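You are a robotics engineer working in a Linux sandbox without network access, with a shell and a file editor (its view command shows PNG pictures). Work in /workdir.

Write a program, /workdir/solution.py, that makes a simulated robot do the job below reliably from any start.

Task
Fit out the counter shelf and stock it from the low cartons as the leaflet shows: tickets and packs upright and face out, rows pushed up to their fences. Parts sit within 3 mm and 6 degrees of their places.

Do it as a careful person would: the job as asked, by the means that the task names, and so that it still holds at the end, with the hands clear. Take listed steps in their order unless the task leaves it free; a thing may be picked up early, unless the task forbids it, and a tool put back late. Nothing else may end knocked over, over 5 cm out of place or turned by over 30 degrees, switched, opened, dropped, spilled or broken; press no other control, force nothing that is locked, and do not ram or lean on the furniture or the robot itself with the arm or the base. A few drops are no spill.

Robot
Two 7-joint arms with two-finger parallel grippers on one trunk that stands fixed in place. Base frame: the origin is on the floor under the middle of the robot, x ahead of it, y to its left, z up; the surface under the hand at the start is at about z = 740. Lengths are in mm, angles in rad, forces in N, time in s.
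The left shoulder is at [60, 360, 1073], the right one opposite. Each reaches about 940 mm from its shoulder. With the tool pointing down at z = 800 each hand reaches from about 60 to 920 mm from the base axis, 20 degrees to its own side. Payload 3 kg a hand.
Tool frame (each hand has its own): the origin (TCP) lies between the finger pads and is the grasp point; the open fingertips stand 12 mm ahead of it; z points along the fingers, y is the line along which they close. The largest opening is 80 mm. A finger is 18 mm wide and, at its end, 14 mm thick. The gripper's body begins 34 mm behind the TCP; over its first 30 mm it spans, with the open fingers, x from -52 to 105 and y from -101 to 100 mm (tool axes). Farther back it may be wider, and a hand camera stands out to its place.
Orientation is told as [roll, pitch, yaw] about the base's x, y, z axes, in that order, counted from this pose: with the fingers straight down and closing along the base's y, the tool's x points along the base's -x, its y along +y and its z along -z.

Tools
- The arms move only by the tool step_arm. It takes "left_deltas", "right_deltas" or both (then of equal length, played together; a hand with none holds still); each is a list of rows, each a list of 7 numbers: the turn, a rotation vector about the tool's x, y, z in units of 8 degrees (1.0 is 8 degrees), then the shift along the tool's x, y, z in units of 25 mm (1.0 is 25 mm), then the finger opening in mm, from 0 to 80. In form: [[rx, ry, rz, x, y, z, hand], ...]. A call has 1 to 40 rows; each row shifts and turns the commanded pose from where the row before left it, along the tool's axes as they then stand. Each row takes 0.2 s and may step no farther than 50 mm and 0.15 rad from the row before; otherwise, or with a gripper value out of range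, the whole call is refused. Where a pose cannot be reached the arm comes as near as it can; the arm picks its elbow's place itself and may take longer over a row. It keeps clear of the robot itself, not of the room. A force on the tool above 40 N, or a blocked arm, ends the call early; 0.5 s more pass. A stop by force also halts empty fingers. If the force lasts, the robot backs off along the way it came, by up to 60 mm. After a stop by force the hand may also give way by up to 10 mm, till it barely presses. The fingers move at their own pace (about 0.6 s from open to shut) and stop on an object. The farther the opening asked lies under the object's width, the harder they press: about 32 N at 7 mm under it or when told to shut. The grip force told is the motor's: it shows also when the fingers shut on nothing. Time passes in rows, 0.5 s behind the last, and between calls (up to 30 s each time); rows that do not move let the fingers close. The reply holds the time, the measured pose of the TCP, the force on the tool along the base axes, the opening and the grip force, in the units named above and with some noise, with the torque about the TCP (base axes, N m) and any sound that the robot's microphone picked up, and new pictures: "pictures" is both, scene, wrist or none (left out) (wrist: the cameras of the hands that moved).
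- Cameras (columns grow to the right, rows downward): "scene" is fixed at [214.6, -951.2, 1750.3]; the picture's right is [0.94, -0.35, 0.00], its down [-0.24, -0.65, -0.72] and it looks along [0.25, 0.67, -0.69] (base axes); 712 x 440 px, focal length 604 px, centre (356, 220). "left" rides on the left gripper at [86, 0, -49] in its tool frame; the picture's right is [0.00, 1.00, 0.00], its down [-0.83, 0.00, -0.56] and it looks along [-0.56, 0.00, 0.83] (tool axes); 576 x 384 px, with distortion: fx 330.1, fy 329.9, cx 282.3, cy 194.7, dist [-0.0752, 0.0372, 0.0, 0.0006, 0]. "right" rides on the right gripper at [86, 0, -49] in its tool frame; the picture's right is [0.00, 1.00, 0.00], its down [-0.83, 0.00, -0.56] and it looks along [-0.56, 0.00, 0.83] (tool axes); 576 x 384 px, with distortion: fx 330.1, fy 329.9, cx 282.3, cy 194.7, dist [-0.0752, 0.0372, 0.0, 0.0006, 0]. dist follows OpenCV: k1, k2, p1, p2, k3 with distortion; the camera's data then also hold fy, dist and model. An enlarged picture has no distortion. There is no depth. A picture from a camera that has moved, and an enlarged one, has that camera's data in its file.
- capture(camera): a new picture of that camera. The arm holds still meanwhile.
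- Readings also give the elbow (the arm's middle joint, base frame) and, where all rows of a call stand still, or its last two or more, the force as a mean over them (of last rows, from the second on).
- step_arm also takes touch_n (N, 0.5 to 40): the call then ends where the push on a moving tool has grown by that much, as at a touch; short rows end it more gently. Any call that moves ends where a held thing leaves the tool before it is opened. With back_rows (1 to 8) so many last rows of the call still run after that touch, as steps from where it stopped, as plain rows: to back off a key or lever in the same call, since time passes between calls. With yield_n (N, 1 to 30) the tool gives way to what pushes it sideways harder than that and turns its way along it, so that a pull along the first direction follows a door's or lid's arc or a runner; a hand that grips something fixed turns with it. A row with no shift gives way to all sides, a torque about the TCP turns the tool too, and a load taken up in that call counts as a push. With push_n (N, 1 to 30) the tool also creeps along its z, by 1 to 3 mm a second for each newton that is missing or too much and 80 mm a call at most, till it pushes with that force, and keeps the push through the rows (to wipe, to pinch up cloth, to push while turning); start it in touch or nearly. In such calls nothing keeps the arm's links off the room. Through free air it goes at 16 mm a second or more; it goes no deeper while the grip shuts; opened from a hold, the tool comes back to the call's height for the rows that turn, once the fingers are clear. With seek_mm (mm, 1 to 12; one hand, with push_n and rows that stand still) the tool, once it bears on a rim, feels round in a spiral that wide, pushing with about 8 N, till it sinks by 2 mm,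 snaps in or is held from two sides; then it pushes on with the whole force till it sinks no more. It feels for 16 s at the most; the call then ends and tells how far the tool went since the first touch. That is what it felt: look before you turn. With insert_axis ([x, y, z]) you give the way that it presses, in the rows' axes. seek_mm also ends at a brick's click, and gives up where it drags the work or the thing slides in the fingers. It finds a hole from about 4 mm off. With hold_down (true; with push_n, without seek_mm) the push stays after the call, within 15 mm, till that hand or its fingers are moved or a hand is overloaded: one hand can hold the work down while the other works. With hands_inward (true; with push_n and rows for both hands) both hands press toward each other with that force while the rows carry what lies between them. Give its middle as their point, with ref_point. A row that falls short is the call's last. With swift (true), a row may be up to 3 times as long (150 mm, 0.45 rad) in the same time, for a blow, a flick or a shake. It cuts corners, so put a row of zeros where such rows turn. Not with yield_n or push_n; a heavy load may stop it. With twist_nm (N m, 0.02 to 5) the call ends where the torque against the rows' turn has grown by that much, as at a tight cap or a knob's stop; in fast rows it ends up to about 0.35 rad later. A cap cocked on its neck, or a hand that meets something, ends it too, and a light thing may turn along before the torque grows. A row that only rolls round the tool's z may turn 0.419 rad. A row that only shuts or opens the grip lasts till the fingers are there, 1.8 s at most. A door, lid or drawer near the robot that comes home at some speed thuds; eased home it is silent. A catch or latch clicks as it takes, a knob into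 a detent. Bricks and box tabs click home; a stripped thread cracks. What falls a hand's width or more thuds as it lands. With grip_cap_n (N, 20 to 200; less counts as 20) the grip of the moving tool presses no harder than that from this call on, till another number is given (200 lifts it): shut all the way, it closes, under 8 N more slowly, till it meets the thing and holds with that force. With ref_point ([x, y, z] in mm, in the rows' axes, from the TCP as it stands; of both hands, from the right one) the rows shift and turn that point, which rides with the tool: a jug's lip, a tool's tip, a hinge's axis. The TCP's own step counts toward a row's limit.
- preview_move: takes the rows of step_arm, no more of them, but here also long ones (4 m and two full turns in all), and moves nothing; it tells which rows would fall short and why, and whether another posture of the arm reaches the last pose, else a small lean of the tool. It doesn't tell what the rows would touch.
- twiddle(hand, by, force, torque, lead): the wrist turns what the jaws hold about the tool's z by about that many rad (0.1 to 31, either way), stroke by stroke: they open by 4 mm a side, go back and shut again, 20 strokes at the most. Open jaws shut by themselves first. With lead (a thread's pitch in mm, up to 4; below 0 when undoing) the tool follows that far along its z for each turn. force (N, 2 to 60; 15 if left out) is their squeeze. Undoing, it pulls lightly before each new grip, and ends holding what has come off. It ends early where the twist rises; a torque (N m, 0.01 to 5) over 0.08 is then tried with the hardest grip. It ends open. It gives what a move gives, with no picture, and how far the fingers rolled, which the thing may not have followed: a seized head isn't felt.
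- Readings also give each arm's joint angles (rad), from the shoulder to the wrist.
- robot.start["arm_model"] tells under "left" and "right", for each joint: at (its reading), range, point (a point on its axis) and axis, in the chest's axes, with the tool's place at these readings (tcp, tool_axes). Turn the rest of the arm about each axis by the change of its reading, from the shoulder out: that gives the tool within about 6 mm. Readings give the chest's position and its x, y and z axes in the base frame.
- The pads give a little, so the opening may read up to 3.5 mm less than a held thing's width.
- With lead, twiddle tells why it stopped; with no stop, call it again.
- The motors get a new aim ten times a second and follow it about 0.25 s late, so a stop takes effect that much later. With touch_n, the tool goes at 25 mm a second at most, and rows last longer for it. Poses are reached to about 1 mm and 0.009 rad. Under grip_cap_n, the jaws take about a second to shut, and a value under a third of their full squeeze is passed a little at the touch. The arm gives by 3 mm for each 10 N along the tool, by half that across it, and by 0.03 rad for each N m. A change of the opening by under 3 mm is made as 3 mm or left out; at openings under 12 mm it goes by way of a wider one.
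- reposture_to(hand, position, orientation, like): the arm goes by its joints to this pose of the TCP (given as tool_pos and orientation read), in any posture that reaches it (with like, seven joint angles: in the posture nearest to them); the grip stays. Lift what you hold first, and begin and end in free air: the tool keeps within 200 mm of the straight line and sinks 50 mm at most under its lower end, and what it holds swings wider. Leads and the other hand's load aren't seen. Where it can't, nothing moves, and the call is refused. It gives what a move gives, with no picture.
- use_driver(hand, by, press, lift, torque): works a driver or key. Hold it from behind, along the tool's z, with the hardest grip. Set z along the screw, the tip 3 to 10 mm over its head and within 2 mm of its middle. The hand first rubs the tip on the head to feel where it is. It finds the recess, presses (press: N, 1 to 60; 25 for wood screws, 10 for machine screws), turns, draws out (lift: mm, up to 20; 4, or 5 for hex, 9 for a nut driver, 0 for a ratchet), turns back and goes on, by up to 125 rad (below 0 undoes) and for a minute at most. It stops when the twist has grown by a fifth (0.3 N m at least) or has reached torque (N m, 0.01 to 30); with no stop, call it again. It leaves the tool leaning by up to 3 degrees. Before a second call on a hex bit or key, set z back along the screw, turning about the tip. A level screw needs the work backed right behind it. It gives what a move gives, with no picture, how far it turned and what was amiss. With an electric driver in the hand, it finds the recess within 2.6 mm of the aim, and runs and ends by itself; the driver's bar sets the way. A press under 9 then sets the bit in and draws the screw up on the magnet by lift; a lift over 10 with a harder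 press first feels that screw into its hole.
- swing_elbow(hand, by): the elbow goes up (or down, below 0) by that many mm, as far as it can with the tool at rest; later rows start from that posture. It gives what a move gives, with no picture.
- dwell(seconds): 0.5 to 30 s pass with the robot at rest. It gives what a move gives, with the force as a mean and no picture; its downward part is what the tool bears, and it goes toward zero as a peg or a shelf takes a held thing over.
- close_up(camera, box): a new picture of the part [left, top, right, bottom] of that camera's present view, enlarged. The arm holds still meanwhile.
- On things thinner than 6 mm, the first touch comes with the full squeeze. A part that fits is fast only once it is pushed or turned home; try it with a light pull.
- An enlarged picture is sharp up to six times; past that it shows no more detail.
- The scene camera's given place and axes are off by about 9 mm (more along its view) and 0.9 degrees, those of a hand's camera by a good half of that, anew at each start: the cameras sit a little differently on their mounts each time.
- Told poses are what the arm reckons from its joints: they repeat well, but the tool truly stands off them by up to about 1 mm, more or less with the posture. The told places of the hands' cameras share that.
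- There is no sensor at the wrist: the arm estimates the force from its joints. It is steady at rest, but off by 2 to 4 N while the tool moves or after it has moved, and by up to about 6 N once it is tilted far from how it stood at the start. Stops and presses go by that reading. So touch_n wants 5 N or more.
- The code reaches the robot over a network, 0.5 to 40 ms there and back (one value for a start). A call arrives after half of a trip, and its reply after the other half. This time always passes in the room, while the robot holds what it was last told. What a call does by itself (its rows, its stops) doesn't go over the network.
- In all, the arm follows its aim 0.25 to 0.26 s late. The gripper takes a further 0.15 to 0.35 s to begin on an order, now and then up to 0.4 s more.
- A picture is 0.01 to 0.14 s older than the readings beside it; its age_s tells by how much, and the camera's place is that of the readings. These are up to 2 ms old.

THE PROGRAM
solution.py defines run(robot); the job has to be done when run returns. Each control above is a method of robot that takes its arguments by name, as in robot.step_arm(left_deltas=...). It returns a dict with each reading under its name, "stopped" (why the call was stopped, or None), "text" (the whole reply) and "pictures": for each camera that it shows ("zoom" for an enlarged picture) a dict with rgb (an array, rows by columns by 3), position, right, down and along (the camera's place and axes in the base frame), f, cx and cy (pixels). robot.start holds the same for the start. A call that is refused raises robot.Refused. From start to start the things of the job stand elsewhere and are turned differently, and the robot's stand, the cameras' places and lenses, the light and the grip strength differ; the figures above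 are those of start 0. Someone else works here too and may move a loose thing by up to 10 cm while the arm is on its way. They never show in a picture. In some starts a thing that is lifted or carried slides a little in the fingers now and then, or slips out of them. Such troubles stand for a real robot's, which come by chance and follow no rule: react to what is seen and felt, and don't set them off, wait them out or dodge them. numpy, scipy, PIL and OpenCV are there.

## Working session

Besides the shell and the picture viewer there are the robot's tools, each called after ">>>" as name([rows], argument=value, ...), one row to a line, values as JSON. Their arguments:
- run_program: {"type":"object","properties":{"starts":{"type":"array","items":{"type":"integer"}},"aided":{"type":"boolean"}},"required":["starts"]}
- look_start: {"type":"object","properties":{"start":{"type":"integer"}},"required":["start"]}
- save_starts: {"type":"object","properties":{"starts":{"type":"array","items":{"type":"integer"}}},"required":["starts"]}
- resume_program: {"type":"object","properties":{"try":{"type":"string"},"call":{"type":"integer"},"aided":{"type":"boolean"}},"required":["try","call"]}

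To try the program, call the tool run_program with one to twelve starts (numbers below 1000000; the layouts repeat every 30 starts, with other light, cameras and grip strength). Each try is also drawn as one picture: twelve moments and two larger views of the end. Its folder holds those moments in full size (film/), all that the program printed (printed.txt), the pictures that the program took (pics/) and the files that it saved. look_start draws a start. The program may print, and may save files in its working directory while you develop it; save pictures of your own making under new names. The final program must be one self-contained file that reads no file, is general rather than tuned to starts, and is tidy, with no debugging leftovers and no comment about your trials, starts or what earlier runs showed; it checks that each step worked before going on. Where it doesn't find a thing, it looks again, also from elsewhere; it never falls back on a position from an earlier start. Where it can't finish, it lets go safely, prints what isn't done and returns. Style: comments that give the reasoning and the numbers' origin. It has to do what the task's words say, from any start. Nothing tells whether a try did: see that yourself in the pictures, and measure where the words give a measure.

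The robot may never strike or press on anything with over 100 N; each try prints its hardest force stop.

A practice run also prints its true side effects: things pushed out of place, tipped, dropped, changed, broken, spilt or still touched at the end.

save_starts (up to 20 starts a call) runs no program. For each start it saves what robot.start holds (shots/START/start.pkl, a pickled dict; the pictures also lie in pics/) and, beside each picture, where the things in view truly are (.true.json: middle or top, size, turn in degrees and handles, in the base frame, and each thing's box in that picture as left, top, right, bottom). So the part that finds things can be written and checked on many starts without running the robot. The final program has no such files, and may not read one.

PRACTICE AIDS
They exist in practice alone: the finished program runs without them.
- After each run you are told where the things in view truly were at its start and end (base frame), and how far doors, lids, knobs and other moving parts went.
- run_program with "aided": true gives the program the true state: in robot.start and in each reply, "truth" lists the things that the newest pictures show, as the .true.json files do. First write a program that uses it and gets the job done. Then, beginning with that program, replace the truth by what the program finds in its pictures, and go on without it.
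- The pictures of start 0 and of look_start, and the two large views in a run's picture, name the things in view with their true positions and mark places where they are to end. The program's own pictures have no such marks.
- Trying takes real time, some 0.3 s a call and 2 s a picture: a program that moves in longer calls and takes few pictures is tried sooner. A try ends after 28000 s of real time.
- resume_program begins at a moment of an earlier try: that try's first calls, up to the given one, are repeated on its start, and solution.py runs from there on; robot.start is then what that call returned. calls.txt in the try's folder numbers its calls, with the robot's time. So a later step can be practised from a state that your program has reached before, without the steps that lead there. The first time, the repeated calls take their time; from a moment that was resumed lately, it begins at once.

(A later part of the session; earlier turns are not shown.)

```bash
cd /workdir && cat src/10_base.py src/20_shelf.py
```

```text
from collections import namedtuple

import cv2
import numpy as np
from scipy.ndimage import gaussian_filter, gaussian_filter1d, map_coordinates
from scipy.optimize import least_squares, minimize
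from scipy.spatial.transform import Rotation

# ---------------------------------------------------------------- geometry

UP = np.array([0.0, 0.0, 1.0])


class Frame:
    """A rigid placement: an origin, and a matrix whose columns are its axes."""

    def __init__(self, origin=(0, 0, 0), axes=None):
        self.origin = np.array(origin, float)
        self.axes = np.eye(3) if axes is None else np.array(axes, float)

    @staticmethod
    def at(x=0.0, y=0.0, z=0.0, yaw=0.0, pitch=0.0, roll=0.0):
        return Frame((x, y, z), Rotation.from_euler("xyz", [roll, pitch, yaw]).as_matrix())

    @staticmethod
    def twist(six):
        """From a shift and a rotation vector."""
        return Frame(six[:3], Rotation.from_rotvec(six[3:]).as_matrix())

    def __matmul__(self, other):
        return Frame(self(other.origin), self.axes @ other.axes)

    def __call__(self, points):
        return np.asarray(points, float) @ self.axes.T + self.origin

    def inverse(self):
        return Frame(-self.origin @ self.axes, self.axes.T)

    def shifted(self, by):
        return Frame(self.origin + by, self.axes)

    def at_height(self, z):
        return Frame([*self.origin[:2], z], self.axes)

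    @property
    def yaw(self):
        return np.arctan2(self.axes[1, 0], self.axes[0, 0])


def wrap(angle, period=2 * np.pi):
    return (angle + period / 2) % period - period / 2


def unit(vectors):
    return vectors / (np.linalg.norm(vectors, axis=-1, keepdims=True) + 1e-12)


def hidden(eye, points, boxes):
    """Which points lie behind one of the boxes (frame, half sizes), seen from the eye."""
    behind = np.zeros(len(points), bool)
    for frame, half in boxes:
        into = frame.inverse()
        start = into(eye)
        way = into(points) - start + 1e-9
        a, b = (-np.array(half) - start) / way, (np.array(half) - start) / way
        enter, leave = np.minimum(a, b).max(1), np.maximum(a, b).min(1)
        behind |= (enter < leave) & (enter < 1) & (leave > 0)
    return behind


class Trouble(Exception):
    """A step did not work out; the text says how."""


class Astray(Trouble):
    """A thing of this kind has left the hand or its place; the frame is where it last was."""

    def __init__(self, text, kind, frame):
        super().__init__(text)
        self.kind, self.frame = kind, frame


# ---------------------------------------------------------------- the robot

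FINGERS_DOWN = Frame(axes=np.diag([-1.0, 1.0, -1.0]))   # the tool at roll = pitch = yaw = 0
CAMERA_LEAN = 0.5975                                     # of the hand camera, toward the fingers
CAMERA = Frame([86, 0, -49], np.transpose([[0, 1, 0],
                                           [-np.cos(CAMERA_LEAN), 0, -np.sin(CAMERA_LEAN)],
                                           [-np.sin(CAMERA_LEAN), 0, np.cos(CAMERA_LEAN)]]))
TIP = 12.0                                               # the fingertips, ahead of the TCP
ROW_MM, ROW_RAD, MAX_ROWS = 45.0, 0.14, 40               # a little under step_arm's limits
WRIST_BACK, WRIST_ASIDE = 207.0, 88.0                    # the wrist's middle, from the TCP
WRIST_SPAN = (222.0, 712.0)                              # from the shoulder, inside the elbow's stops
NEAR, REACH = 312.0, 795.0                               # the same for the TCP with the fingers down
ELBOW_UP = (0.0, -0.4, 0.0, 2.6, 0.0, 0.9, -0.8)
TRUNK_X = 290.0                                          # the wrist stays this far ahead of the trunk
CLEAR_Z = 900.0                                          # an empty hand passes over everything


def hand(x, y, z, yaw=0.0, pitch=0.0, roll=0.0):
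    """A tool pose, with its angles counted as the robot tells them."""
    return Frame.at(x, y, z, yaw, pitch, roll) @ FINGERS_DOWN


class Picture:
    """A hand camera's picture. Its pose is the told one, corrected by the arm's mount."""

    def __init__(self, data, arm):
        self.arm, self.width = arm, arm.width
        self.rgb = np.asarray(data["rgb"], np.float32)
        self.grey = self.rgb.mean(2)
        axes = np.transpose([data["right"], data["down"], data["along"]])
        self.told = Frame(data["position"], Rotation.from_matrix(axes).as_matrix())
        self.tool = self.told @ CAMERA.inverse()
        self.focal = np.array([data["f"], data.get("fy", data["f"])])
        self.centre = np.array([data["cx"], data["cy"]]) - 0.5   # told from the pixel's corner
        self.dist = data.get("dist", np.zeros(5))
        self.size = np.array(self.grey.shape[::-1])

    @property
    def eye(self):
        return self.told(self.arm.mount[:3])

    def project(self, points, mount=None):
        """Pixels of points; those outside the lens's field land far off the picture."""
        camera = self.told @ Frame.twist(self.arm.mount if mount is None else mount)
        q = camera.inverse()(points)
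        depth = np.maximum(q[..., 2], 1e-3)
        x, y = np.clip(q[..., 0] / depth, -3, 3), np.clip(q[..., 1] / depth, -3, 3)
        k1, k2, p1, p2, k3 = self.dist
        r = np.minimum(x * x + y * y, 2.0)
        bent = np.stack([x * k + 2 * p1 * x * y + p2 * (r + 2 * x * x),
                         y * k + 2 * p2 * x * y + p1 * (r + 2 * y * y)], -1)
        return self.centre + self.focal * bent

    def inside(self, pixels, margin=0):
        return np.all((pixels >= margin) & (pixels <= self.size - 1 - margin), -1)

    def fingers(self):
        """Boxes round this hand's own fingers, which hide what is behind them."""
        return [(self.tool @ Frame([0, side * (self.width / 2 + 16), -12]), (15, 20, 28))
                for side in (-1, 1)]

    def clear(self, boxes=()):
        """1 for the pixels that show neither the fingers nor one of these boxes."""
        mask = np.ones(self.grey.shape, np.float32)
        corners = np.reshape(np.meshgrid(*[(-1, 1)] * 3), (3, 8)).T
        for frame, half in [*self.fingers(), *boxes]:
            cv2.fillConvexPoly(mask, cv2.convexHull(np.int32(self.project(frame(corners * half)))), 0)
        return mask

    def sample(self, image, points):
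        """The image's values at a grid of points in the room, and which of them are in view."""
        pixels = self.project(points).astype(np.float32)
        values = cv2.remap(image, pixels[..., 0], pixels[..., 1], cv2.INTER_LINEAR,
                           borderMode=cv2.BORDER_REPLICATE)
        return values, self.inside(pixels)


class Arm:
    """One arm, moved to poses in the base frame."""

    def __init__(self, robot, name):
        self.robot, self.name = robot, name
        self.side = 1 if name == "left" else -1
        self.shoulder = np.array([60.0, self.side * 360.0, 1073.0])
        self.reply = robot.start
        self.opening = 80.0
        self.mount = np.zeros(6)     # how the camera sits off its told pose
        self.shelf = None            # the shelf's frame as this arm reckons it
        self.cast = np.ones(3)       # the camera's colour cast
        self.load = None             # what the fingers hold
        self.bias = Frame()
        self.picture(robot.start["pictures"][name])

    def read(self, what):
        return np.array(self.reply[f"{self.name}_{what}"], float)

    @property
    def width(self):
        return float(self.read("grip_width"))

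    @property
    def force(self):
        return self.read("contact_force")

    @property
    def told(self):
        return hand(*self.read("tool_pos"), *self.read("orientation")[::-1])

    @property
    def pose(self):
        return Frame(self.told.origin + self.bias.origin, self.bias.axes @ self.told.axes)

    def picture(self, data):
        # The tool's readings stand off the camera's by a steady millimetre or so. Everything is
        # measured by camera, so the readings are brought into line with it.
        picture = Picture(data, self)
        self.bias = Frame(picture.tool.origin - self.told.origin, picture.tool.axes @ self.told.axes.T)
        return picture

    def look(self):
        """A picture after a short rest, since pictures are a little older than their pose."""
        self.step([[0.0] * 6], pictures="wrist")
        return self.picture(self.reply["pictures"][self.name])

    def step(self, rows, **options):
        """Plays rows at the present opening; returns why they were stopped, or None."""
        rows = [[float(v) for v in row] + [float(self.opening)] for row in rows]
        for first in range(0, len(rows), MAX_ROWS):
            deltas = {f"{self.name}_deltas": rows[first:first + MAX_ROWS]}
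            self.reply = self.robot.step_arm(**deltas, **options)
            self.check_load()
            if self.reply["stopped"] or "out of reach" in self.reply["text"]:
                break
        return self.reply["stopped"]

    def check_load(self):
        load = self.load
        if load and ("left the tool" in str(self.reply["stopped"]) or self.width < 0.6 * load.width):
            self.load = None
            raise Astray("it slipped out of the fingers", load.kind, self.pose @ load.grip.inverse())

    def angles(self, pose):
        """Roll, pitch and yaw; the yaw is cut where the wrist's joint has its stop."""
        roll, pitch, yaw = Rotation.from_matrix((pose @ FINGERS_DOWN).axes).as_euler("xyz")
        middle = -self.side * 1.0
        return np.array([roll, pitch, middle + wrap(yaw - middle)])

    def between(self, start, goal, pace=ROW_MM):
        """Poses along the straight line from start to goal, a row apart."""
        angles = self.angles(start)
        shift, turn = goal.origin - start.origin, self.angles(goal) - angles
        count = int(max(np.linalg.norm(shift) / pace, np.abs(turn).sum() / ROW_RAD)) + 1
        return [hand(*(start.origin + share * shift), *(angles + share * turn)[::-1])
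                for share in np.arange(1, count + 1) / count]

    def feel(self, *poses, pace=ROW_MM, **options):
        """Moves through the poses, pace mm a row at most; returns whether something stopped it."""
        rows, last = [], self.pose
        for goal in poses:
            for pose in self.between(last, goal, pace):
                step, last = last.inverse() @ pose, pose
                rows.append([*Rotation.from_matrix(step.axes).as_rotvec(degrees=True) / 8,
                             *step.origin / 25])
        stopped = bool(self.step(rows, **options))
        if not stopped and np.linalg.norm(self.pose.origin - last.origin) > 10:
            raise Trouble(f"the {self.name} arm does not reach {last.origin.round()}")
        return stopped

    def move(self, *poses, pace=ROW_MM):
        """Moves through free air."""
        if self.feel(*poses, pace=pace):
            raise Trouble(f"the {self.name} arm was stopped: {self.reply['stopped']}")

    def stretch(self, place):
        """How far out from the shoulder a place lies."""
        return np.linalg.norm((place.origin - self.shoulder)[:2])

    def reaches(self, pose):
        """Whether the hand can work in this pose and above it."""
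        return NEAR < self.stretch(pose) < REACH and self.excess(pose) <= 0

    def excess(self, pose, margin=0.0):
        """By how much the wrist would be too far from the shoulder, or (below 0) too near."""
        offset = pose([0, 0, -WRIST_BACK]) - self.shoulder
        x, y, z = offset @ pose.axes
        span = np.hypot(z, np.hypot(x, y) - WRIST_ASIDE)
        return span - np.clip(span, WRIST_SPAN[0] + margin, WRIST_SPAN[1] - margin)

    def awkwardness(self, pose):
        """Roughly how many mm a pose is out of bounds: by the arm's reach, by bringing the wrist
        near the trunk, or by the wrist's stop."""
        twist = abs(self.angles(pose)[2] + self.side * 1.0)
        return (abs(self.excess(pose, 12)) + max(0, TRUNK_X - pose([0, 0, -WRIST_BACK])[0])
                + 200 * max(0, twist - 2.8))

    def within_reach(self, pose):
        """The pose, moved level to or from the shoulder as far as the arm needs."""
        outward = unit((pose([0, 0, -WRIST_BACK]) - self.shoulder) * [1, 1, 0])
        for _ in range(4):
            pose = pose.shifted(-self.excess(pose) * outward)
        return pose

    def way_to(self, goal, height=CLEAR_Z):
        """The poses of a way that leads up, across at a safe height, and down."""
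        up, over = (pose.at_height(max(pose.origin[2], height)) for pose in (self.pose, goal))
        return [*map(self.within_reach, [up, *self.between(up, over)]), goal]

    def take_posture(self, joints):
        """Keeps the tool's pose, with the arm as near to these joint angles as it can be."""
        try:
            self.reply = self.robot.reposture_to(
                hand=self.name, position=self.read("tool_pos").tolist(),
                orientation=self.read("orientation").tolist(), like=list(joints))
        except self.robot.Refused:
            pass

    def look_down(self, eye, yaw=0.0):
        """A picture straight down from this point, or from as near to it as the arm comes. The
        hand has to lean for that; it leans whichever way keeps the wrist within reach."""
        tilted = [hand(0, 0, 0, yaw - self.side * quarter * np.pi / 2, CAMERA_LEAN) for quarter in (1, 0, 2, -1)]
        goal = self.within_reach(min((pose.shifted(eye - pose(CAMERA(self.mount[:3]))) for pose in tilted),
                                     key=self.awkwardness))
        step = self.pose.inverse() @ goal
        near = np.linalg.norm(step.origin) < 70 and step.axes[0, 0] > 0.98
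        self.opening = 80.0
        self.move(*([goal] if near else self.way_to(goal)))
        return self.look()

    def grip(self, opening, **options):
        self.opening = opening
        self.step([[0.0] * 6] * 2, **options)


# ---------------------------------------------------------------- the shelf
# Its frame: the origin is the middle of the deck's front edge, x runs to the back wall and y
# to the left. The sizes are those of the shelf itself, triangulated from hand camera pictures.

BENCH_Z = 740.0
DECK_Z = 768.0
DECK_DEPTH, SHELF_HALF = 150.0, 213.0
GROOVES, GROOVE_HALF = (204.0, 56.0, -56.0, -204.0), 2.6
LANES = (130.0, 0.0, -130.0)
RAIL = (-8.2, -4.3)                       # the pale front rail; the fences go in just behind it
HOLDER_X, HOLDER_Z = -27.3, -3.0          # middle of a ticket holder's mouth
HOLDER_OUTER, HOLDER_INNER = (5.15, 43.85), (2.1, 40.8)
WALL_HEIGHT = 58.0
DECK_TINT = (0.97, 1.0, 1.09)             # its grey, as a camera without a colour cast sees it
PLAN_MM = 2.0                             # size of a pixel in views from above


def shelf_edges():
    """Points along the shelf's sharp top edges, the way from bright to dark at each, and
    whether the wall under that edge is pale, so that it can be mistaken for the top."""
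    points, normals, pale = [], [], []

    def rectangle(x0, x1, y0, y1, z, is_pale, sign=1, sides=4):
        for a, b, normal in [((x0, y0), (x0, y1), (-1, 0)), ((x1, y0), (x1, y1), (1, 0)),
                             ((x0, y0), (x1, y0), (0, -1)), ((x0, y1), (x1, y1), (0, 1))][:sides]:
            if a[0] == b[0] == DECK_DEPTH:      # in the back wall's shade
                continue
            count = max(1, int(np.hypot(*np.subtract(a, b)) / 4))
            for point in np.linspace(a, b, count + 2)[1:-1]:
                points.append([*point, z])
                normals.append([sign * normal[0], sign * normal[1], 0])
                pale.append(is_pale)

    for left, right, lane in zip(GROOVES, GROOVES[1:], LANES):
        span = (right + GROOVE_HALF, left - GROOVE_HALF)
        rectangle(0, DECK_DEPTH, *span, 0, False)
        rectangle(*RAIL, *span, 0, True, sides=2)
        for (dx, dy), sign in ((HOLDER_OUTER, 1), (HOLDER_INNER, -1)):
            rectangle(HOLDER_X - dx, HOLDER_X + dx, lane - dy, lane + dy, HOLDER_Z, True, sign)
    return np.array(points), np.array(normals, float), np.array(pale)


EDGE_POINTS, EDGE_NORMALS, EDGE_PALE = shelf_edges()


def shelf_shade(x, y):
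    """The bare shelf's rough brightness from above."""
    shade = np.where((x > -34) & (x < DECK_DEPTH + 6) & (abs(y) < SHELF_HALF), 0.25, 0.5)
    shade[(x > RAIL[1]) & (x < DECK_DEPTH + 6) & (abs(y) < GROOVES[0] + GROOVE_HALF)] = 0.05
    for left, right in zip(GROOVES, GROOVES[1:]):
        shade[(x > 0) & (x < DECK_DEPTH) & (y > right + GROOVE_HALF) & (y < left - GROOVE_HALF)] = 0.33
    shade[(x > RAIL[0]) & (x < RAIL[1]) & (abs(y) < SHELF_HALF)] = 0.75
    for lane in LANES:
        for (dx, dy), value in ((HOLDER_OUTER, 0.75), (HOLDER_INNER, 0.15)):
            shade[(abs(x - HOLDER_X) < dx) & (abs(y - lane) < dy)] = value
    return shade.astype(np.float32)


def grid(xs, ys, z=0.0):
    x, y = np.meshgrid(xs, ys, indexing="ij")
    return np.stack([x, y, np.full(x.shape, z)], -1)


def band_pass(image):
    return cv2.GaussianBlur(image, (0, 0), 0.8) - cv2.GaussianBlur(image, (0, 0), 3)


def match_shelf(picture, guess, reach, yaws, scales):
    """Slides the shelf's pattern over the picture, laid flat at the deck's height round the
    guess. The scale is searched too, because the camera may sit off along its view.
    Returns the correlation, points of the shelf and the pixels where they are seen."""
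    xs = np.arange(-90 - reach, 210 + reach, PLAN_MM)
    ys = np.arange(-260 - reach, 260 + reach, PLAN_MM)
    plan, seen = picture.sample(picture.grey, guess(grid(xs, ys)))
    seen = cv2.erode(seen.astype(np.float32), np.ones((9, 9)))
    plan = np.tanh(band_pass(plan) / 12) * seen
    fine = grid(np.arange(-90.5, 209, 1.0), np.arange(-260.5, 259, 1.0))
    best = (-1.0,)
    for yaw in yaws:
        for scale in scales:
            local = Frame.at(yaw=-yaw)(fine) / scale
            pattern = band_pass(cv2.resize(shelf_shade(local[..., 0], local[..., 1]), None,
                                           fx=1 / PLAN_MM, fy=1 / PLAN_MM,
                                           interpolation=cv2.INTER_AREA))
            pattern /= np.linalg.norm(pattern)
            _, score, _, (j, i) = cv2.minMaxLoc(cv2.matchTemplate(plan, pattern, cv2.TM_CCORR))
            if score > best[0]:
                best = (score, i, j, yaw, scale, pattern)
    score, i, j, yaw, scale, pattern = best
    window = np.s_[i:i + pattern.shape[0], j:j + pattern.shape[1]]
    score /= np.linalg.norm(plan[window]) * np.linalg.norm(pattern * seen[window]) + 1e-9
    found = guess @ Frame.at(i * PLAN_MM - reach, j * PLAN_MM - reach, 0, yaw)
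    points = grid(np.linspace(-30, 140, 6), np.linspace(-200, 200, 11)).reshape(-1, 3)
    pixels = picture.project(found(points * scale))
    keep = picture.inside(pixels)
    return score, points[keep], pixels[keep]


def edge_profiles(picture, image, points, along, outward, reach):
    """The image's slope across modelled edges, reach pixels to either side. Returns the edges'
    pixels, their outward normals in the picture, the offsets and the slopes at them."""
    pixels = picture.project(points)
    tangent = unit(picture.project(points + 0.5 * along) - pixels)
    normal = tangent[:, ::-1] * [-1, 1]
    normal *= np.sign(np.sum((picture.project(points + 0.5 * outward) - pixels) * normal, 1))[:, None]
    offsets = np.arange(-reach - 3, reach + 3.01, 0.25)
    where = (pixels[:, None, None] + normal[:, None, None] * offsets[:, None, None]
             + tangent[:, None, None] * np.array([-1.0, 0, 1])[:, None])
    profile = map_coordinates(image, [where[..., 1], where[..., 0]], order=1, mode="nearest")
    slope = 4 * gaussian_filter1d(profile.mean(2), 3, axis=1, order=1)
    within = abs(offsets) <= reach
    return pixels, normal, offsets[within], slope[:, within]


def peaks(offsets, values):
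    """Each row's highest value and its place between the samples; 0 if it lies at an end."""
    rows, top = np.arange(len(values)), values.argmax(1)
    k = np.clip(top, 1, len(offsets) - 2)
    a, b, c = values[rows, k - 1], values[rows, k], values[rows, k + 1]
    between = np.clip(0.5 * (a - c) / np.minimum(a - 2 * b + c, -1e-9), -1, 1)
    return offsets[k] + between * (offsets[1] - offsets[0]), np.where(top == k, b, 0)


def trace_shelf(picture, shelf, reach, boxes=()):
    """Finds the shelf's edges near where they are expected: (points, pixels, normals)."""
    points, outward = shelf(EDGE_POINTS), EDGE_NORMALS @ shelf.axes.T
    pixels, normal, offsets, slope = edge_profiles(
        picture, picture.grey, points, np.cross(outward, UP), outward, reach)
    offset, strength = peaks(offsets, -slope)
    # A pale wall that shows only a few pixels wide would blur into the top and shift its edge.
    facing = np.sum((picture.eye - points) * outward, 1) > 0
    wall = abs(np.sum((picture.project(points - 8 * UP) - pixels) * normal, 1))
    good = (picture.inside(pixels, 6) & (strength > 3) & ~(EDGE_PALE & facing & (wall < 5))
            & ~hidden(picture.eye, points, [*picture.fingers(), *boxes]))
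    return EDGE_POINTS[good], (pixels + normal * offset[:, None])[good], normal[good]


def tempered(misses, scale):
    """Residuals whose squares give Cauchy's loss, so that false edges count for little."""
    return np.sign(misses) * np.sqrt(np.log1p((misses / scale) ** 2))


MOUNT_SPREAD = np.array([4, 4, 9, 0.008, 0.008, 0.008])   # the stated play of a camera's mount


def fit_mount(arm, misses):
    """Fits the arm's camera mount and its shelf frame so that misses(mount, shelf, bleed)
    vanish. Bleed is how many pixels bright faces spread into dark ones."""
    def residuals(x):
        return np.concatenate([misses(x[:6], Frame.at(*x[6:10]), x[10]), x[:6] / MOUNT_SPREAD,
                               [(x[8] - DECK_Z) / 0.5, (x[10] - 0.2) / 0.2]])

    start = [*arm.mount, *arm.shelf.origin, arm.shelf.yaw, 0.2]
    x = least_squares(residuals, start, x_scale=[*MOUNT_SPREAD, 4, 4, 4, 0.01, 1]).x
    arm.mount, arm.shelf, arm.bleed = x[:6], Frame.at(*x[6:10]), x[10]


def fit_matches(arm, matches):
    fit_mount(arm, lambda mount, shelf, _: np.concatenate(
        [(picture.project(shelf(points), mount) - pixels).ravel() / 6
         for picture, points, pixels in matches]))


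def fit_edges(arm, pictures):
    """Refines mount and shelf on the edges; returns the worst picture's median miss (pixels)."""
    for reach in (5, 3, 2):
        traces = [(picture, *trace_shelf(picture, arm.shelf, reach)) for picture in pictures]

        def misses(mount, shelf, bleed):
            return [np.sum((picture.project(shelf(points), mount) - pixels) * normals, 1) + bleed
                    for picture, points, pixels, normals in traces]

        fit_mount(arm, lambda *x: 0.4 * tempered(np.concatenate(misses(*x)), 0.2 * reach))
    return max(np.median(abs(miss)) if len(miss) > 40 else np.inf
               for miss in misses(arm.mount, arm.shelf, arm.bleed))


def shelf_in(picture, boxes):
    """The shelf's frame as one close picture shows it. This takes out what the arm's reckoning
    is off by in its present posture."""
    arm, shelf = picture.arm, picture.arm.shelf
    spread = np.array([0.8, 0.8, 0.5, 0.002])
    pivot = Frame(picture.tool.origin)

    def moved(x):
        return pivot @ Frame.at(*x) @ pivot.inverse() @ arm.shelf

    for reach in (5, 2):
        points, pixels, normals = trace_shelf(picture, shelf, reach, boxes)

        def residuals(x):
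            miss = np.sum((picture.project(moved(x)(points)) - pixels) * normals, 1) + arm.bleed
            return np.concatenate([0.6 * tempered(miss, 0.25 * reach), x / spread])

        shelf = moved(least_squares(residuals, np.zeros(4), x_scale=spread).x)
    return shelf


def calibrate(arm):
    """Finds the bare shelf, and from views of it at several turns of the wrist finds how the
    hand's camera sits: an error of the mount turns with the hand, the shelf does not."""
    side = arm.side
    for x, y in ((430, 200), (520, 120), (340, 260)):
        arm.move(hand(x, 40 + side * y, 1130, pitch=0.2))
        picture = arm.look()
        arm.shelf = Frame.at(x + 100, 40, DECK_Z)
        score, *match = match_shelf(picture, arm.shelf, 260, np.radians(np.arange(-12, 13, 1.5)),
                                    np.arange(0.955, 1.05, 0.015))
        if score > 0.35:
            break
    else:
        raise Trouble("the shelf was not found")
    matches = [(picture, *match)]
    fit_matches(arm, matches)
    for view in (hand(0, side * 150, 910, side * 1.1), hand(50, side * 100, 900),
                 hand(-10, side * 110, 910, pitch=0.45), hand(10, side * 60, 880, -side * 1.57)):
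        arm.move(arm.shelf.at_height(0) @ view)
        picture = arm.look()
        score, *match = match_shelf(picture, arm.shelf, 30, np.radians([-1.5, -0.75, 0, 0.75, 1.5]),
                                    np.arange(0.955, 1.05, 0.015))
        if score > 0.25:
            matches.append((picture, *match))
            fit_matches(arm, matches)
    if len(matches) < 4 or fit_edges(arm, [match[0] for match in matches]) > 0.6:
        raise Trouble(f"the {arm.name} camera could not be calibrated on the shelf")
    deck, seen = picture.sample(picture.rgb, arm.shelf(grid(np.arange(10, 140, 5), np.arange(-200, 200, 5))))
    arm.cast = np.median(deck[seen], 0) / np.median(deck[seen][:, 1]) / DECK_TINT
```

```bash
cd /workdir && cat src/30_things.py src/40_handling.py src/45_finding.py
```

```text
# ---------------------------------------------------------------- the loose things
# A thing's frame: the origin is the middle of its top and y runs along it. Its face is toward
# -x, so that it faces out when it is turned like the shelf.

RACK_Z, CARTON_Z = 746.0, 744.0           # the floors that the things stand on at first
PACK_ROUNDING = 7.0                       # radius of a pack's long edges
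PATTERN_MM = 0.5
HALF_TURN = Frame.at(yaw=np.pi)


def bar(half_length, half_width, y=0.0, point=0.0):
    """The outline of a bar along y, with ends that are pointed by so much."""
    half = np.array([[-half_width, half_length], [0, half_length + point], [half_width, half_length]])
    return np.vstack([half, -half]) + [0, y]


def oval(half_length, half_width, y):
    turn = np.linspace(0, 2 * np.pi, 24, endpoint=False)
    return np.transpose([half_width * np.cos(turn), y + half_length * np.sin(turn)])


class Kind:
    """A kind of thing: its size, and the patches (colour, outline) that it shows from above."""

    def __init__(self, name, length, thickness, height, *patches, lettered=False):
        self.name, self.length, self.thickness, self.height = name, length, thickness, height
        self.is_pack, self.lettered = thickness > 10, lettered
        self.end = patches[0][1][:, 1].max()
        self.colours = [colour for colour, _ in patches]
        self.blur = 1.6 if self.is_pack else 1.0
        half = np.ceil(np.array([thickness, length]) / 2 + 6)
        self.grid = grid(*(np.arange(-h, h + 0.1, PATTERN_MM) for h in half))
        self.kernels = np.dstack([self.kernel(outline + half) for _, outline in patches]) / len(patches)

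    def box(self, frame, margin=2.0):
        """The box (frame of its middle, half sizes) round a thing of this kind."""
        return (frame @ Frame([0, 0, -self.height / 2]),
                np.array([self.thickness, self.length, self.height]) / 2 + margin)

    def kernel(self, outline):
        """Weights that answer 1 to a patch of this outline and 0 to an even ground. The ends count
        as much as the long sides, since they alone tell where a thin plate is along its slot."""
        fine = np.zeros(np.multiply(self.grid.shape[:2], 5), np.float32)
        cv2.fillPoly(fine, [np.int32(np.round(outline[:, ::-1] * 5 / PATTERN_MM + 2))], 1.0)
        mask = cv2.resize(fine, None, fx=0.2, fy=0.2, interpolation=cv2.INTER_AREA)
        bends = [gaussian_filter(mask, self.blur / PATTERN_MM, order) for order in ((2, 0), (0, 2))]
        return sum(bend / np.sum(bend * mask) for bend in bends) / 2


# The colours and outlines are as a hand camera sees them from 155 mm straight above. Rounded
# things look a little smaller from there than they are.
WHITE = (225, 225, 230)
DIVIDER = Kind("divider", 149, 4, 56, ((76, 88, 165), bar(69.3, 2)))
LONG_FENCE = Kind("long fence", 142, 3, 43, (WHITE, bar(71, 1.5)))
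SHORT_FENCE = Kind("short fence", 106, 3, 43, (WHITE, bar(53, 1.5)))
BLUE_TICKET = Kind("blue ticket", 80, 3, 51, ((84, 113, 180), bar(40, 1.5)))
YELLOW_TICKET = Kind("yellow ticket", 80, 3, 51, ((238, 214, 108), bar(40, 1.5)))
PURPLE_TICKET = Kind("purple ticket", 80, 3, 51, ((128, 103, 172), bar(40, 1.5)))
TRAVEL = Kind("travel pack", 130, 36, 64, ((37, 47, 147), bar(40, 14.5, point=18)),
              ((175, 192, 225), oval(9, 6, 29.2)))
POCKET = Kind("pocket pack", 100, 34, 66, ((39, 42, 106), bar(27, 14, point=15)),
              ((212, 195, 95), oval(7.5, 6.5, 24.3)), ((228, 228, 220), oval(8, 7, 0)),
              ((165, 190, 230), oval(7.5, 6.5, -23.8)))
LAVENDER = Kind("lavender pack", 136, 30, 86, ((150, 120, 215), bar(45, 12, point=13)),
                ((220, 210, 240), bar(19.3, 2.8, -19.8)), lettered=True)
PACKS = (TRAVEL, POCKET, LAVENDER)
TICKETS = (BLUE_TICKET, YELLOW_TICKET, PURPLE_TICKET)
KINDS = (DIVIDER, LONG_FENCE, SHORT_FENCE, *TICKETS, *PACKS)
CARTON = Kind("carton", 320, 160, 32, ((170, 125, 75), bar(160, 80)))


def likeness(rgb, colour):
    """From 0 to 1. Hue counts for more than brightness, which changes with the light. An
    overexposed camera pales a colour, so that look of it counts too."""
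    misses = []
    for shade in (np.float32(colour), np.minimum(1.6 * np.float32(colour), 255)):
        off = np.log(rgb + 8) - np.log(shade + 8)
        hue = np.sum((off - off.mean(-1, keepdims=True)) ** 2, -1)
        brighter = np.log(rgb + 8).mean(-1) - np.log(np.float32(colour) + 8).mean()
        misses.append(hue / 0.3 ** 2 + (np.minimum(brighter, 0) / 0.9) ** 2
                      + (np.maximum(brighter, 0) / 1.6) ** 2)
    return 1 / (1 + np.where(rgb.max(-1) > 245, np.minimum(*misses), misses[0])) ** 2


def lettering(picture, frame):
    """How much the brightness varies along the right half of a top. Letters make it vary; a
    streak of glare, which is just as white, does not."""
    band = picture.sample(picture.grey, frame(grid(np.arange(-2, 2.1), np.arange(-38, -2, 0.5))))[0]
    return np.mean(abs(gaussian_filter1d(band.mean(0), 1, order=1)))


def whole_plate(picture, kind, frame):
    """Whether the colour stops at both sides of a plate's top, which tells it from the edge of a
    lying plate, and at its ends, which tells it from a longer one."""
    xs, ys = np.array([-7, 0, 7]), kind.end * np.linspace(-0.9, 0.9, 24)
    left, middle, right = likeness(picture.sample(picture.rgb, frame(grid(xs, ys)))[0], kind.colours[0])
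    ys = kind.end * np.array([1, 1, -1, -1]) + [-2, 2, 2, -2]
    shades = np.log(picture.sample(picture.rgb, frame(grid([-0.5, 0, 0.5], ys)))[0].mean(0) + 8)
    ends = np.sum(np.linalg.norm(shades[::2] - shades[1::2], axis=1) > 0.2)
    return (ends >= (1 if kind is LONG_FENCE else 2)
            and np.sort(middle)[2] > 0.4 * np.median(middle)
            and max(np.median(left), np.median(right)) < 0.7 * np.median(middle))


def sightings(picture, kind, guess, reach, turn, count=1):
    """The best matches (score, frame) of a kind's top in a picture taken from above, within
    reach (along x and y) and turn of the guess, and at its height."""
    maps = np.dstack([likeness(picture.rgb, colour) for colour in kind.colours])
    mm = kind.blur
    half = int(kind.length / 2 / mm) + 8
    xs, ys = (mm * np.arange(-int(r / mm) - half, int(r / mm) + half + 1) for r in reach)
    plan = picture.sample(maps, guess(grid(xs, ys)))[0]
    yaws = np.linspace(-turn, turn, 2 * int(turn * kind.length / (4 * mm)) + 3)
    if kind.is_pack:
        yaws = np.concatenate([yaws, yaws + np.pi])
    square = grid(*[mm * np.arange(-half, half + 1)] * 2)
    scores = []
    for yaw in yaws:
        where = np.float32((Frame.at(yaw=-yaw)(square) - kind.grid[0, 0]) / PATTERN_MM)
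        turned = cv2.remap(kind.kernels, where[..., 1], where[..., 0], cv2.INTER_LINEAR)
        scores.append(cv2.matchTemplate(plan, turned, cv2.TM_CCORR))
    best, which = np.max(scores, 0), np.argmax(scores, 0)

    def refined(start):
        def placed(x):
            return start @ Frame.at(x[0], x[1], 0, x[2] / 50)

        fit = minimize(lambda x: -np.vdot(picture.sample(maps, placed(x)(kind.grid))[0], kind.kernels),
                       np.zeros(3), method="Nelder-Mead",
                       options=dict(initial_simplex=0.7 * np.eye(4, 3), xatol=0.03, fatol=1))
        return -fit.fun, placed(fit.x)

    found = []
    for _ in range(count):
        i, j = np.unravel_index(best.argmax(), best.shape)
        score, frame = refined(guess @ Frame.at(xs[i + half], ys[j + half], 0, yaws[which[i, j]]))
        if kind.lettered and lettering(picture, frame @ HALF_TURN) > lettering(picture, frame):
            score, frame = refined(frame @ HALF_TURN)
        found.append((score, frame))
        di, dj = int((kind.thickness / 2 + 14) / mm), int(0.6 * kind.length / mm)
        best[max(i - di, 0):i + di, max(j - dj, 0):j + dj] = -1
    return sorted(found, key=lambda sighting: -sighting[0])


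def genuine(picture, kind, score, frame):
    """Whether a sighting is of this kind, and not of one that looks somewhat like it."""
    if not kind.is_pack:
        return score > 0.24 and whole_plate(picture, kind, frame)
    return score > 0.18 and all(
        score > sightings(picture, other, frame.shifted(UP * (other.height - kind.height)),
                          (12, 16), 0.1)[0][0]
        for other in PACKS if other is not kind)



# ---------------------------------------------------------------- taking and setting down

SEAT_DEPTH = 12.0          # every slot's floor lies this far under the deck
FINGER_GAP = 16.5          # a finger's thickness, and room to open a little
SAG = 15.0                 # a thing may have slid down this far and still be held
VIEW_HEIGHT = 155.0        # the longest thing just fills a picture from here
CARRY_PACE = 25.0          # mm a row

# What a hand holds: the tool's pose in the thing's frame, the opening, and where it came from.
Load = namedtuple("Load", "kind grip width home")


def grip_on(arm, kind, along=0.0):
    """The tool's pose in the frame of a thing that it holds by its faces, with the camera to the
    arm's own side. A pack is taken high, so that the gripper clears the taller packs beside it."""
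    depth = 14 if not kind.is_pack else 8 if kind is LAVENDER else 6
    return hand(0, arm.side * along, -depth, -arm.side * np.pi / 2)


def leaning(kind, angle):
    """A pack's frame, in its upright one, once it has rolled back by this angle on the rounded
    edge of its foot."""
    centre = np.array([kind.thickness / 2 - PACK_ROUNDING, 0, PACK_ROUNDING - kind.height])
    return Frame(centre + [PACK_ROUNDING * angle, 0, 0]) @ Frame.at(pitch=angle) @ Frame(-centre)


def inspect(arm, kind, frame, reach=(22, 40)):
    """An upright thing's frame, measured from straight above, where an error in its height does
    not shift it. None if no such thing stands within reach of the frame."""
    for _ in range(4):
        picture = arm.look_down(frame.origin + VIEW_HEIGHT * UP, wrap(frame.yaw, np.pi))
        score, seen = sightings(picture, kind, frame, reach, 0.15)[0]
        log('see', kind.name, arm.robot.n, round(score, 2), seen.origin, round(np.degrees(seen.yaw), 1), true_of(arm, kind, seen))
        off, frame = abs((frame.inverse() @ seen).origin), seen
        if off[0] < kind.thickness / 6 + 2 and off[1] < 8:
            break
    return frame if score > 0.35 * kind.is_pack and genuine(picture, kind, score, frame) else None


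def gauge(arm, kind, place):
    """How far a plate's top stands beside its place, and how far above it. The first shows from
    straight above; the second by how much the top shifts when it is seen from one side."""
    across, slopes = [], []
    for aside in (0, 60 * np.sign(place.axes[:, 0] @ (arm.shoulder + [550, 0, 0] - place.origin))):
        picture = arm.look_down(place([aside, 0, VIEW_HEIGHT]), wrap(place.yaw, np.pi))
        guess = place @ Frame([across[0] if across else 0, 0, 0])
        score, seen = sightings(picture, kind, guess, (7, 1), 0.03)[0]
        log('placed', arm.robot.n, round(score, 2), (place.inverse() @ seen).origin, true_of(arm, kind, seen))
        if score < 0.12:
            raise Astray("it does not stand in its slot", kind, place)
        across.append((place.inverse() @ seen).origin[0])
        eye = place.inverse()(picture.eye)
        slopes.append((across[-1] - eye[0]) / eye[2])
    high = (across[1] - across[0]) / (slopes[1] - slopes[0])
    log('GAUGE', kind.name, round(across[0] - high * slopes[0], 1), round(high, 1))
    return across[0], high


def close_on(arm, load, force):
    """Shuts the fingers and checks by their opening that they hold the load."""
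    arm.grip(0, grip_cap_n=force)
    if abs(arm.width - load.width) > 2:
        raise Astray("the fingers did not close on it", load.kind, arm.pose @ load.grip.inverse())
    arm.load = load


def take(arm, kind, frame, grip):
    """Grips an upright thing by its faces and eases it off its floor."""
    grasp = frame @ grip
    arm.opening = kind.thickness + (7 if kind.is_pack else 9)
    arm.move(*arm.way_to(grasp.at_height(frame.origin[2] + 55), frame.origin[2] + 55))
    arm.feel(grasp, touch_n=8)
    short = arm.pose.origin - grasp.origin
    if np.linalg.norm(short) > 4:
        raise Astray("the fingers did not get round it", kind, frame)
    close_on(arm, Load(kind, grip.shifted(short[2] * UP), kind.thickness, frame), 20 if kind.is_pack else 200)
    arm.move(arm.pose.shifted(15 * UP), pace=5)


def carry(arm, place):
    """Lifts the load clear of everything that stands, and takes it across to above the place."""
    kind, grip = arm.load.kind, arm.load.grip
    tallest = DECK_Z + (kind.height if kind.is_pack else DIVIDER.height - SEAT_DEPTH)
    up, *across, _ = arm.way_to(place @ grip, tallest + SAG + kind.height + grip.origin[2])
    arm.move(up, pace=CARRY_PACE)
    arm.move(*across, pace=CARRY_PACE)


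def lower(arm, place, *via):
    """Lowers the load till it bears on something; returns how far above its place that is."""
    goal = place @ arm.load.grip
    near = min(SAG, arm.pose.origin[2] - goal.origin[2] + 3)
    if not arm.feel(*(goal.shifted(shift) for shift in via), goal.shifted(near * UP), touch_n=7):
        arm.feel(goal.shifted(-4 * UP), pace=2, touch_n=5.5)
    log('touch', arm.pose.origin - goal.origin)
    return arm.pose.origin[2] - goal.origin[2]


def let_go(arm, *via):
    """Opens no wider than needed, so as to touch no neighbour, and rises clear."""
    arm.load = None
    arm.grip(min(80, max(12, arm.width + 3.2)))
    arm.move(*via, [arm.pose, *via][-1].at_height(arm.pose.origin[2] + 42), pace=7)


def stand(arm, place, room, slack=0.0):
    """Sets the pack down, coming in from a little behind so as not to graze what is in front.
    If the row in front stands back by some slack, the pack's foot first shoves it up."""
    behind = place.shifted([slack, 0, 0])
    carry(arm, behind.shifted([room, 0, 0]))
    sag = lower(arm, behind, [room, 0, SAG + 8])
    if sag > SAG + 3:
        raise Trouble("something is in the way where it is to stand")
    if slack:
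        skim = place.shifted((sag + 3) * UP) @ arm.load.grip
        arm.feel(arm.pose.shifted(3 * UP), skim.shifted([-1.5, 0, 0]), pace=2, touch_n=8)
        lower(arm, place)
    if place.axes[0, 2] < 0.1:
        return let_go(arm)
    # Once the front finger is above the row, the rear one tips the leaning pack forward.
    above = (place @ arm.load.grip).shifted(max(15, sag) * UP)
    let_go(arm, *(above.shifted([-ahead, 0, ahead / 4]) for ahead in (0, 2, 4, 6)))


def slot_in(arm, place):
    """Lowers the plate into its slot. If it bears early it has met the rim, or it has slid in the
    fingers and is home already; feeling round for the slot settles both."""
    goal = place @ arm.load.grip
    for attempt in range(2):
        aside = (arm.pose.origin - goal.origin) * [attempt, attempt, 0]
        start = arm.pose.origin[2] - goal.origin[2] + 3 * attempt
        if lower(arm, place.shifted(aside), start * UP) < 3:
            break
        held = arm.step([[0.0] * 6] * 3, push_n=8, seek_mm=3)
        high = arm.pose.origin[2] - goal.origin[2]
        log('SEEK', arm.pose.origin - goal.origin, held)
        if not held:    # then its press stays in the commanded pose, at 0.4 mm a newton
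            arm.feel(arm.pose.shifted(0.4 * arm.force))
        if high < 3:
            break
    else:
        if not held or high > SAG + 3:
            raise Trouble("it did not go into its slot")
    let_go(arm)


def nudge(arm, kind, place, lean):
    """Pushes a leaning plate's top slowly to its place with one finger, and no farther, or it
    would tip over to the other side. The tips stay above the lower plates beside it."""
    arm.opening = kind.thickness + 9
    start = place @ grip_on(arm, kind).at_height(7).shifted([lean, 0, 0])
    way = -place.axes[:, 0] * (lean + np.sign(lean) * 4.5)
    arm.move(*arm.way_to(start.shifted(15 * UP), place.origin[2] + 50))
    if not arm.feel(start, pace=6, touch_n=8):
        arm.feel(start.shifted(way), pace=1.2, touch_n=8)
    arm.move(start.shifted(0.7 * way + 2 * UP), start.shifted(0.7 * way + 25 * UP), pace=6)


def put_back(arm):
    """Returns the load to where it was taken from."""
    home = arm.load.home
    carry(arm, home)
    if arm.load.kind.is_pack:
        lower(arm, home)
        let_go(arm)
    else:
        slot_in(arm, home)


# ---------------------------------------------------------------- finding what has fallen
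# A fallen thing may lie at any angle and height, so it is looked at from five points and the
# pose is sought that fits all five pictures. Such a pose is six numbers: the thing's middle, its
# yaw, the slope of its long axis and its lean about that axis.

VIEWS = ((0, 0), (120, 0), (0, 70), (-120, 0), (0, -70))
VIEWS_Z = 1000.0


def wrapper(kind, rows):
    """Points 10 mm apart on a pack, from its middle, with their normals and their paleness."""
    paleness = 0.25 + 0.1 * np.array([[int(digit) for digit in row] for row in rows.split()])
    turn = np.linspace(-np.pi, np.pi, 721)
    half = np.array([kind.thickness, 1, kind.height]) / 2
    ring = np.transpose([np.sin(turn), 0 * turn, np.cos(turn)])
    ring /= np.linalg.norm(ring / half, 3, axis=1)[:, None]      # between an oval and a box
    arc = np.cumsum(np.linalg.norm(np.diff(ring, axis=0), axis=1))
    count, across = paleness.shape
    ring = ring[np.searchsorted(arc, np.arange(count) * arc[-1] / count)]
    points = ring[:, None] + np.outer(10 * (np.arange(across) - (across - 1) / 2), [0, 1, 0])
    return points.reshape(-1, 3), np.repeat(unit(ring * abs(ring) / half ** 3), across, 0), paleness.ravel()


# How pale the packs' print is (green over blue, 0 to 9), read off hand camera pictures. Each
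# group runs along the pack; the groups go round it from the foot over the face and the top.
WRAPPERS = {
    TRAVEL: wrapper(TRAVEL, """
        32222224633 52111112224 22323333321 12433334321 25634444431 25634444331 12222354431
        22221122222 62111112224 32222224633 31111212213 15555555551 15556666651 13334454432
        24555566663 16777777772 24444444441 41111111213"""),
    POCKET: wrapper(POCKET, """
        55466585 53344345 77677776 77777777 57886676 38776685 37785453 35764443 53343334 55466585
        53233234 34444552 24445542 23445442 24446764 36666774 24443442 53233245"""),
    LAVENDER: wrapper(LAVENDER, """
        44455443334 33333333334 34444544454 23444454543 22345565553 22455566553 22345555443
        34455656544 33344444444 43333333334 44455443334 33333333343 34444555553 34444444443
        33344444443 33344444443 34444467773 46666677774 35555445553 33333333333"""),
}


def features(picture, kind, boxes):
    """For each pixel: how surely it could be part of a thing of this kind, whether it is clear of
    the fingers and the boxes, and how pale it is. A pack is blue all over but for its print."""
    rgb = cv2.GaussianBlur(picture.rgb, (0, 0), 0.7) / np.float32(picture.arm.cast)
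    red, green, blue = rgb.transpose(2, 0, 1) + 8
    pale = np.clip(green / blue, 0.25, 1.15)
    if kind.is_pack:
        purple = np.clip(((red - green) / np.maximum(blue - green, 1) - 0.05) / 0.2, 0, 1)
        body = np.clip((0.9 - pale) / 0.2, 0, 1) * (purple if kind is LAVENDER else 1 - 0.8 * purple)
        belongs = cv2.morphologyEx(cv2.blur(body, (3, 3)), cv2.MORPH_CLOSE, np.ones((13, 13)))
    else:
        belongs = np.sqrt(likeness(rgb, kind.colours[0]))
    return np.dstack([belongs, picture.clear(boxes), pale]).astype(np.float32)


def overhang(kind, slope, lean):
    """How far a thing reaches above and below its middle."""
    radius = PACK_ROUNDING * kind.is_pack
    return (radius + abs(np.sin(lean)) * (kind.thickness / 2 - radius) + 0.4 * kind.length * abs(np.sin(slope))
            + abs(np.cos(lean)) * (kind.height / 2 - radius))


def heading(frame):
    """The yaw that a thing would have if it were stood up about its long axis."""
    return np.arctan2(-frame.axes[0, 1], frame.axes[1, 1])


def lean_of(frame):
    """How far a thing has tipped backward about its long axis."""
    return np.arctan2(-frame.axes[2, 0], frame.axes[2, 2])


def axes_of(poses):
    return Rotation.from_euler("ZXY", poses[..., 3:]).as_matrix()


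def print_fit(views, kind, poses):
    """For each pose of a pack, the correlation of its print with the pictures, less what is too
    pale, too blue or no part of a pack at all."""
    points, normals, paleness = WRAPPERS[kind]
    turned = axes_of(poses).transpose(0, 2, 1)
    points, normals = poses[:, None, :3] + points @ turned, normals @ turned
    sums = 0
    for picture, image in views:
        values, inside = picture.sample(image, points)
        belongs, clear, pale = values.transpose(2, 0, 1)
        share = inside * clear * np.maximum(np.sum(unit(picture.eye - points) * normals, 2) - 0.5, 0) + 1e-6
        sums += np.array([np.sum(share * term, 1) for term in
                          (1, (1 - belongs) * (paleness < 0.75), pale, paleness, pale ** 2, paleness ** 2, pale * paleness)])
    foreign, a, b, aa, bb, ab = sums[1:] / sums[0]
    correlation = (ab - a * b) / np.sqrt((aa - a * a + 0.001) * (bb - b * b) + 1e-9)
    return (correlation * sums[0] / (sums[0] + 0.05 * len(paleness))
            - np.sqrt(aa - 2 * ab + bb) - foreign)


def outline_fit(views, kind, poses, gap):
    """For each pose, how well the pictures show its outline, sampled gap mm inside and outside."""
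    middle = poses[:, None, :3]
    x, y, z = axes_of(poses).transpose(2, 0, 1)[:, :, None]
    radius = PACK_ROUNDING * kind.is_pack
    along = np.linspace(-0.4, 0.4, 6)[:, None] * kind.length
    across = np.array([-0.3, 0, 0.3])[:, None] * kind.height
    total, weight = 0, 1e-6
    for picture, image in views:
        normal = unit(np.cross(y, middle - picture.eye))
        edge = radius * normal + sum(axis * (size / 2 - radius) * np.sign(np.sum(axis * normal, 2, keepdims=True))
                                     for axis, size in ((x, kind.thickness), (z, kind.height)))
        rim = np.hstack([edge + along * y, y * kind.length / 2 + across * z])
        out = gap * np.hstack([np.repeat(normal, 6, 1), np.repeat(y, 3, 1)])
        rim, out = np.hstack([rim, -rim]), np.hstack([out, -out])
        (inner, a), (outer, b) = (picture.sample(image, middle + rim + way) for way in (-out, out))
        seen = a * b * inner[..., 1] * outer[..., 1]
        total, weight = total + seen * (inner[..., 0] - outer[..., 0]), weight + seen
    sides = np.add.reduceat(total, [0, 6, 9, 15], 1) / (np.add.reduceat(weight, [0, 6, 9, 15], 1) + 2)
    return (sides.mean(1) + sides.min(1)) / 2


def pose_fit(views, kind, poses, gap):
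    sunk = np.maximum(BENCH_Z - 1 + overhang(kind, *poses[:, 4:].T) - poses[:, 2], 0)
    fit = outline_fit(views, kind, poses, gap) - 0.02 * sunk - 0.2 * abs(poses[:, 4])
    return fit + print_fit(views, kind, poses) if kind.is_pack else 2 * fit


def poses_of(pictures, kind, last, boxes):
    """The best fitting poses (score, frame of the middle) for things of this kind. Random poses,
    most of them turned as the thing last was, climb to their best fit in ever sharper pictures."""
    random = np.random.default_rng(0)
    maps = [features(picture, kind, boxes) for picture in pictures]
    centre = last.origin[:2]
    poses = random.uniform([*centre - 120, BENCH_Z, 0, 0, -np.pi / 2],
                           [*centre + 120, DECK_Z, 0, 0, np.pi / 2], (600, 500, 6))
    poses[..., 2] += overhang(kind, 0, poses[..., 5])
    poses[..., 3] = heading(last) + 0.15 * random.standard_cauchy((600, 500)) + np.pi * (np.arange(500) % 2)
    fill = np.mean([picture.sample(cv2.GaussianBlur(image[..., 0] * image[..., 1], (0, 0), 6), poses[..., :3])[0]
                    for picture, image in zip(pictures, maps)], 0)
    poses = poses.reshape(-1, 6)[np.argsort(-(fill * random.random(fill.shape) ** 0.5).ravel())[:12000]]
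    for gap, keep in ((6, 200), (4, 60), (3, 20)) if kind.is_pack else ((7, 300), (3, 80), (1.2, 20)):
        blur = (1.0 if kind.is_pack else 0.7) * gap
        views = [(picture, cv2.GaussianBlur(image, (0, 0), blur)) for picture, image in zip(pictures, maps)]
        scores = np.concatenate([pose_fit(views, kind, some, gap) for some in np.array_split(poses, 20)])
        best = np.argsort(-scores)
        cells = np.round(poses[best] / [15, 25, 15, 0.5, 1, 0.6])      # the best of each cell goes on
        best = best[np.sort(np.unique(cells, axis=0, return_index=True)[1])[:keep]]
        poses, scores = poses[best], scores[best]
        for step in np.geomspace(0.8, 0.15, 16) * gap:
            moved = poses + random.normal(size=(600 // keep, *poses.shape)) * step * [1, 1, 1, 0.025, 0.02, 0.05]
            fits = pose_fit(views, kind, moved.reshape(-1, 6), gap).reshape(moved.shape[:2])
            better = fits.max(0) > scores
            poses[better] = moved[fits.argmax(0), np.arange(len(poses))][better]
            scores = np.maximum(scores, fits.max(0))
    found = []
    for i in np.argsort(-scores):
        if all(np.linalg.norm((poses[i, :3] - other.origin) * [1, 1, 0.3]) > 20 for _, other in found):
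            found.append((scores[i], Frame(poses[i, :3], axes_of(poses[i]))))
    return found


def right_way(pictures, kind, middle, last):
    """A plate's outline fits four ways. Its top is told by a divider's rounded corners, a fence's
    white stripe or a ticket's print; for the rest, a plate that falls does not spin round."""
    maps = [features(picture, kind, ())[..., 0] for picture in pictures]
    end, top = kind.length / 2 - 2, kind.height / 2 - 2

    def colour(way, ys, z):
        return np.mean([picture.sample(image, way(grid([0], ys, z)))[0] for picture, image in zip(pictures, maps)])

    def odds(way):
        along = np.linspace(-0.8, 0.8, 20) * end
        if kind is DIVIDER:
            marks = -colour(way, [-end, end], top)
        elif kind in TICKETS:
            plain = colour(way, along, 2 - top)
            printed = plain - colour(way, along, 0)
            marks = plain - colour(way, along, top - 10) + (0.15 - printed) * np.sign(way.axes[2, 0])
        else:
            marks = colour(way, along, top)
        log('way', way.axes[:, 1].round(1), way.axes[:, 2].round(1), round(marks, 2))
        return marks + way.axes[:, 1] @ last.axes[:, 1] + 3 * way.axes[2, 2] ** 3

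    return max((middle @ Frame.at(yaw=yaw, pitch=pitch) for yaw in (0, np.pi) for pitch in (0, np.pi)), key=odds)


def locate(arm, kind, last, boxes):
    """The frame of a thing that lies near where it last was, and is none of these boxes; or None."""
    pictures = [arm.look_down(np.array([*last.origin[:2] + shift, VIEWS_Z])) for shift in VIEWS]
    found = poses_of(pictures, kind, last, boxes)
    located(arm, kind, last, boxes, found)
    score, middle = found[0]
    if score < (0.4 if kind.is_pack else 0.22):
        return None
    if not kind.is_pack:
        middle = right_way(pictures, kind, middle, last)
    return middle @ Frame([0, 0, kind.height / 2])
```

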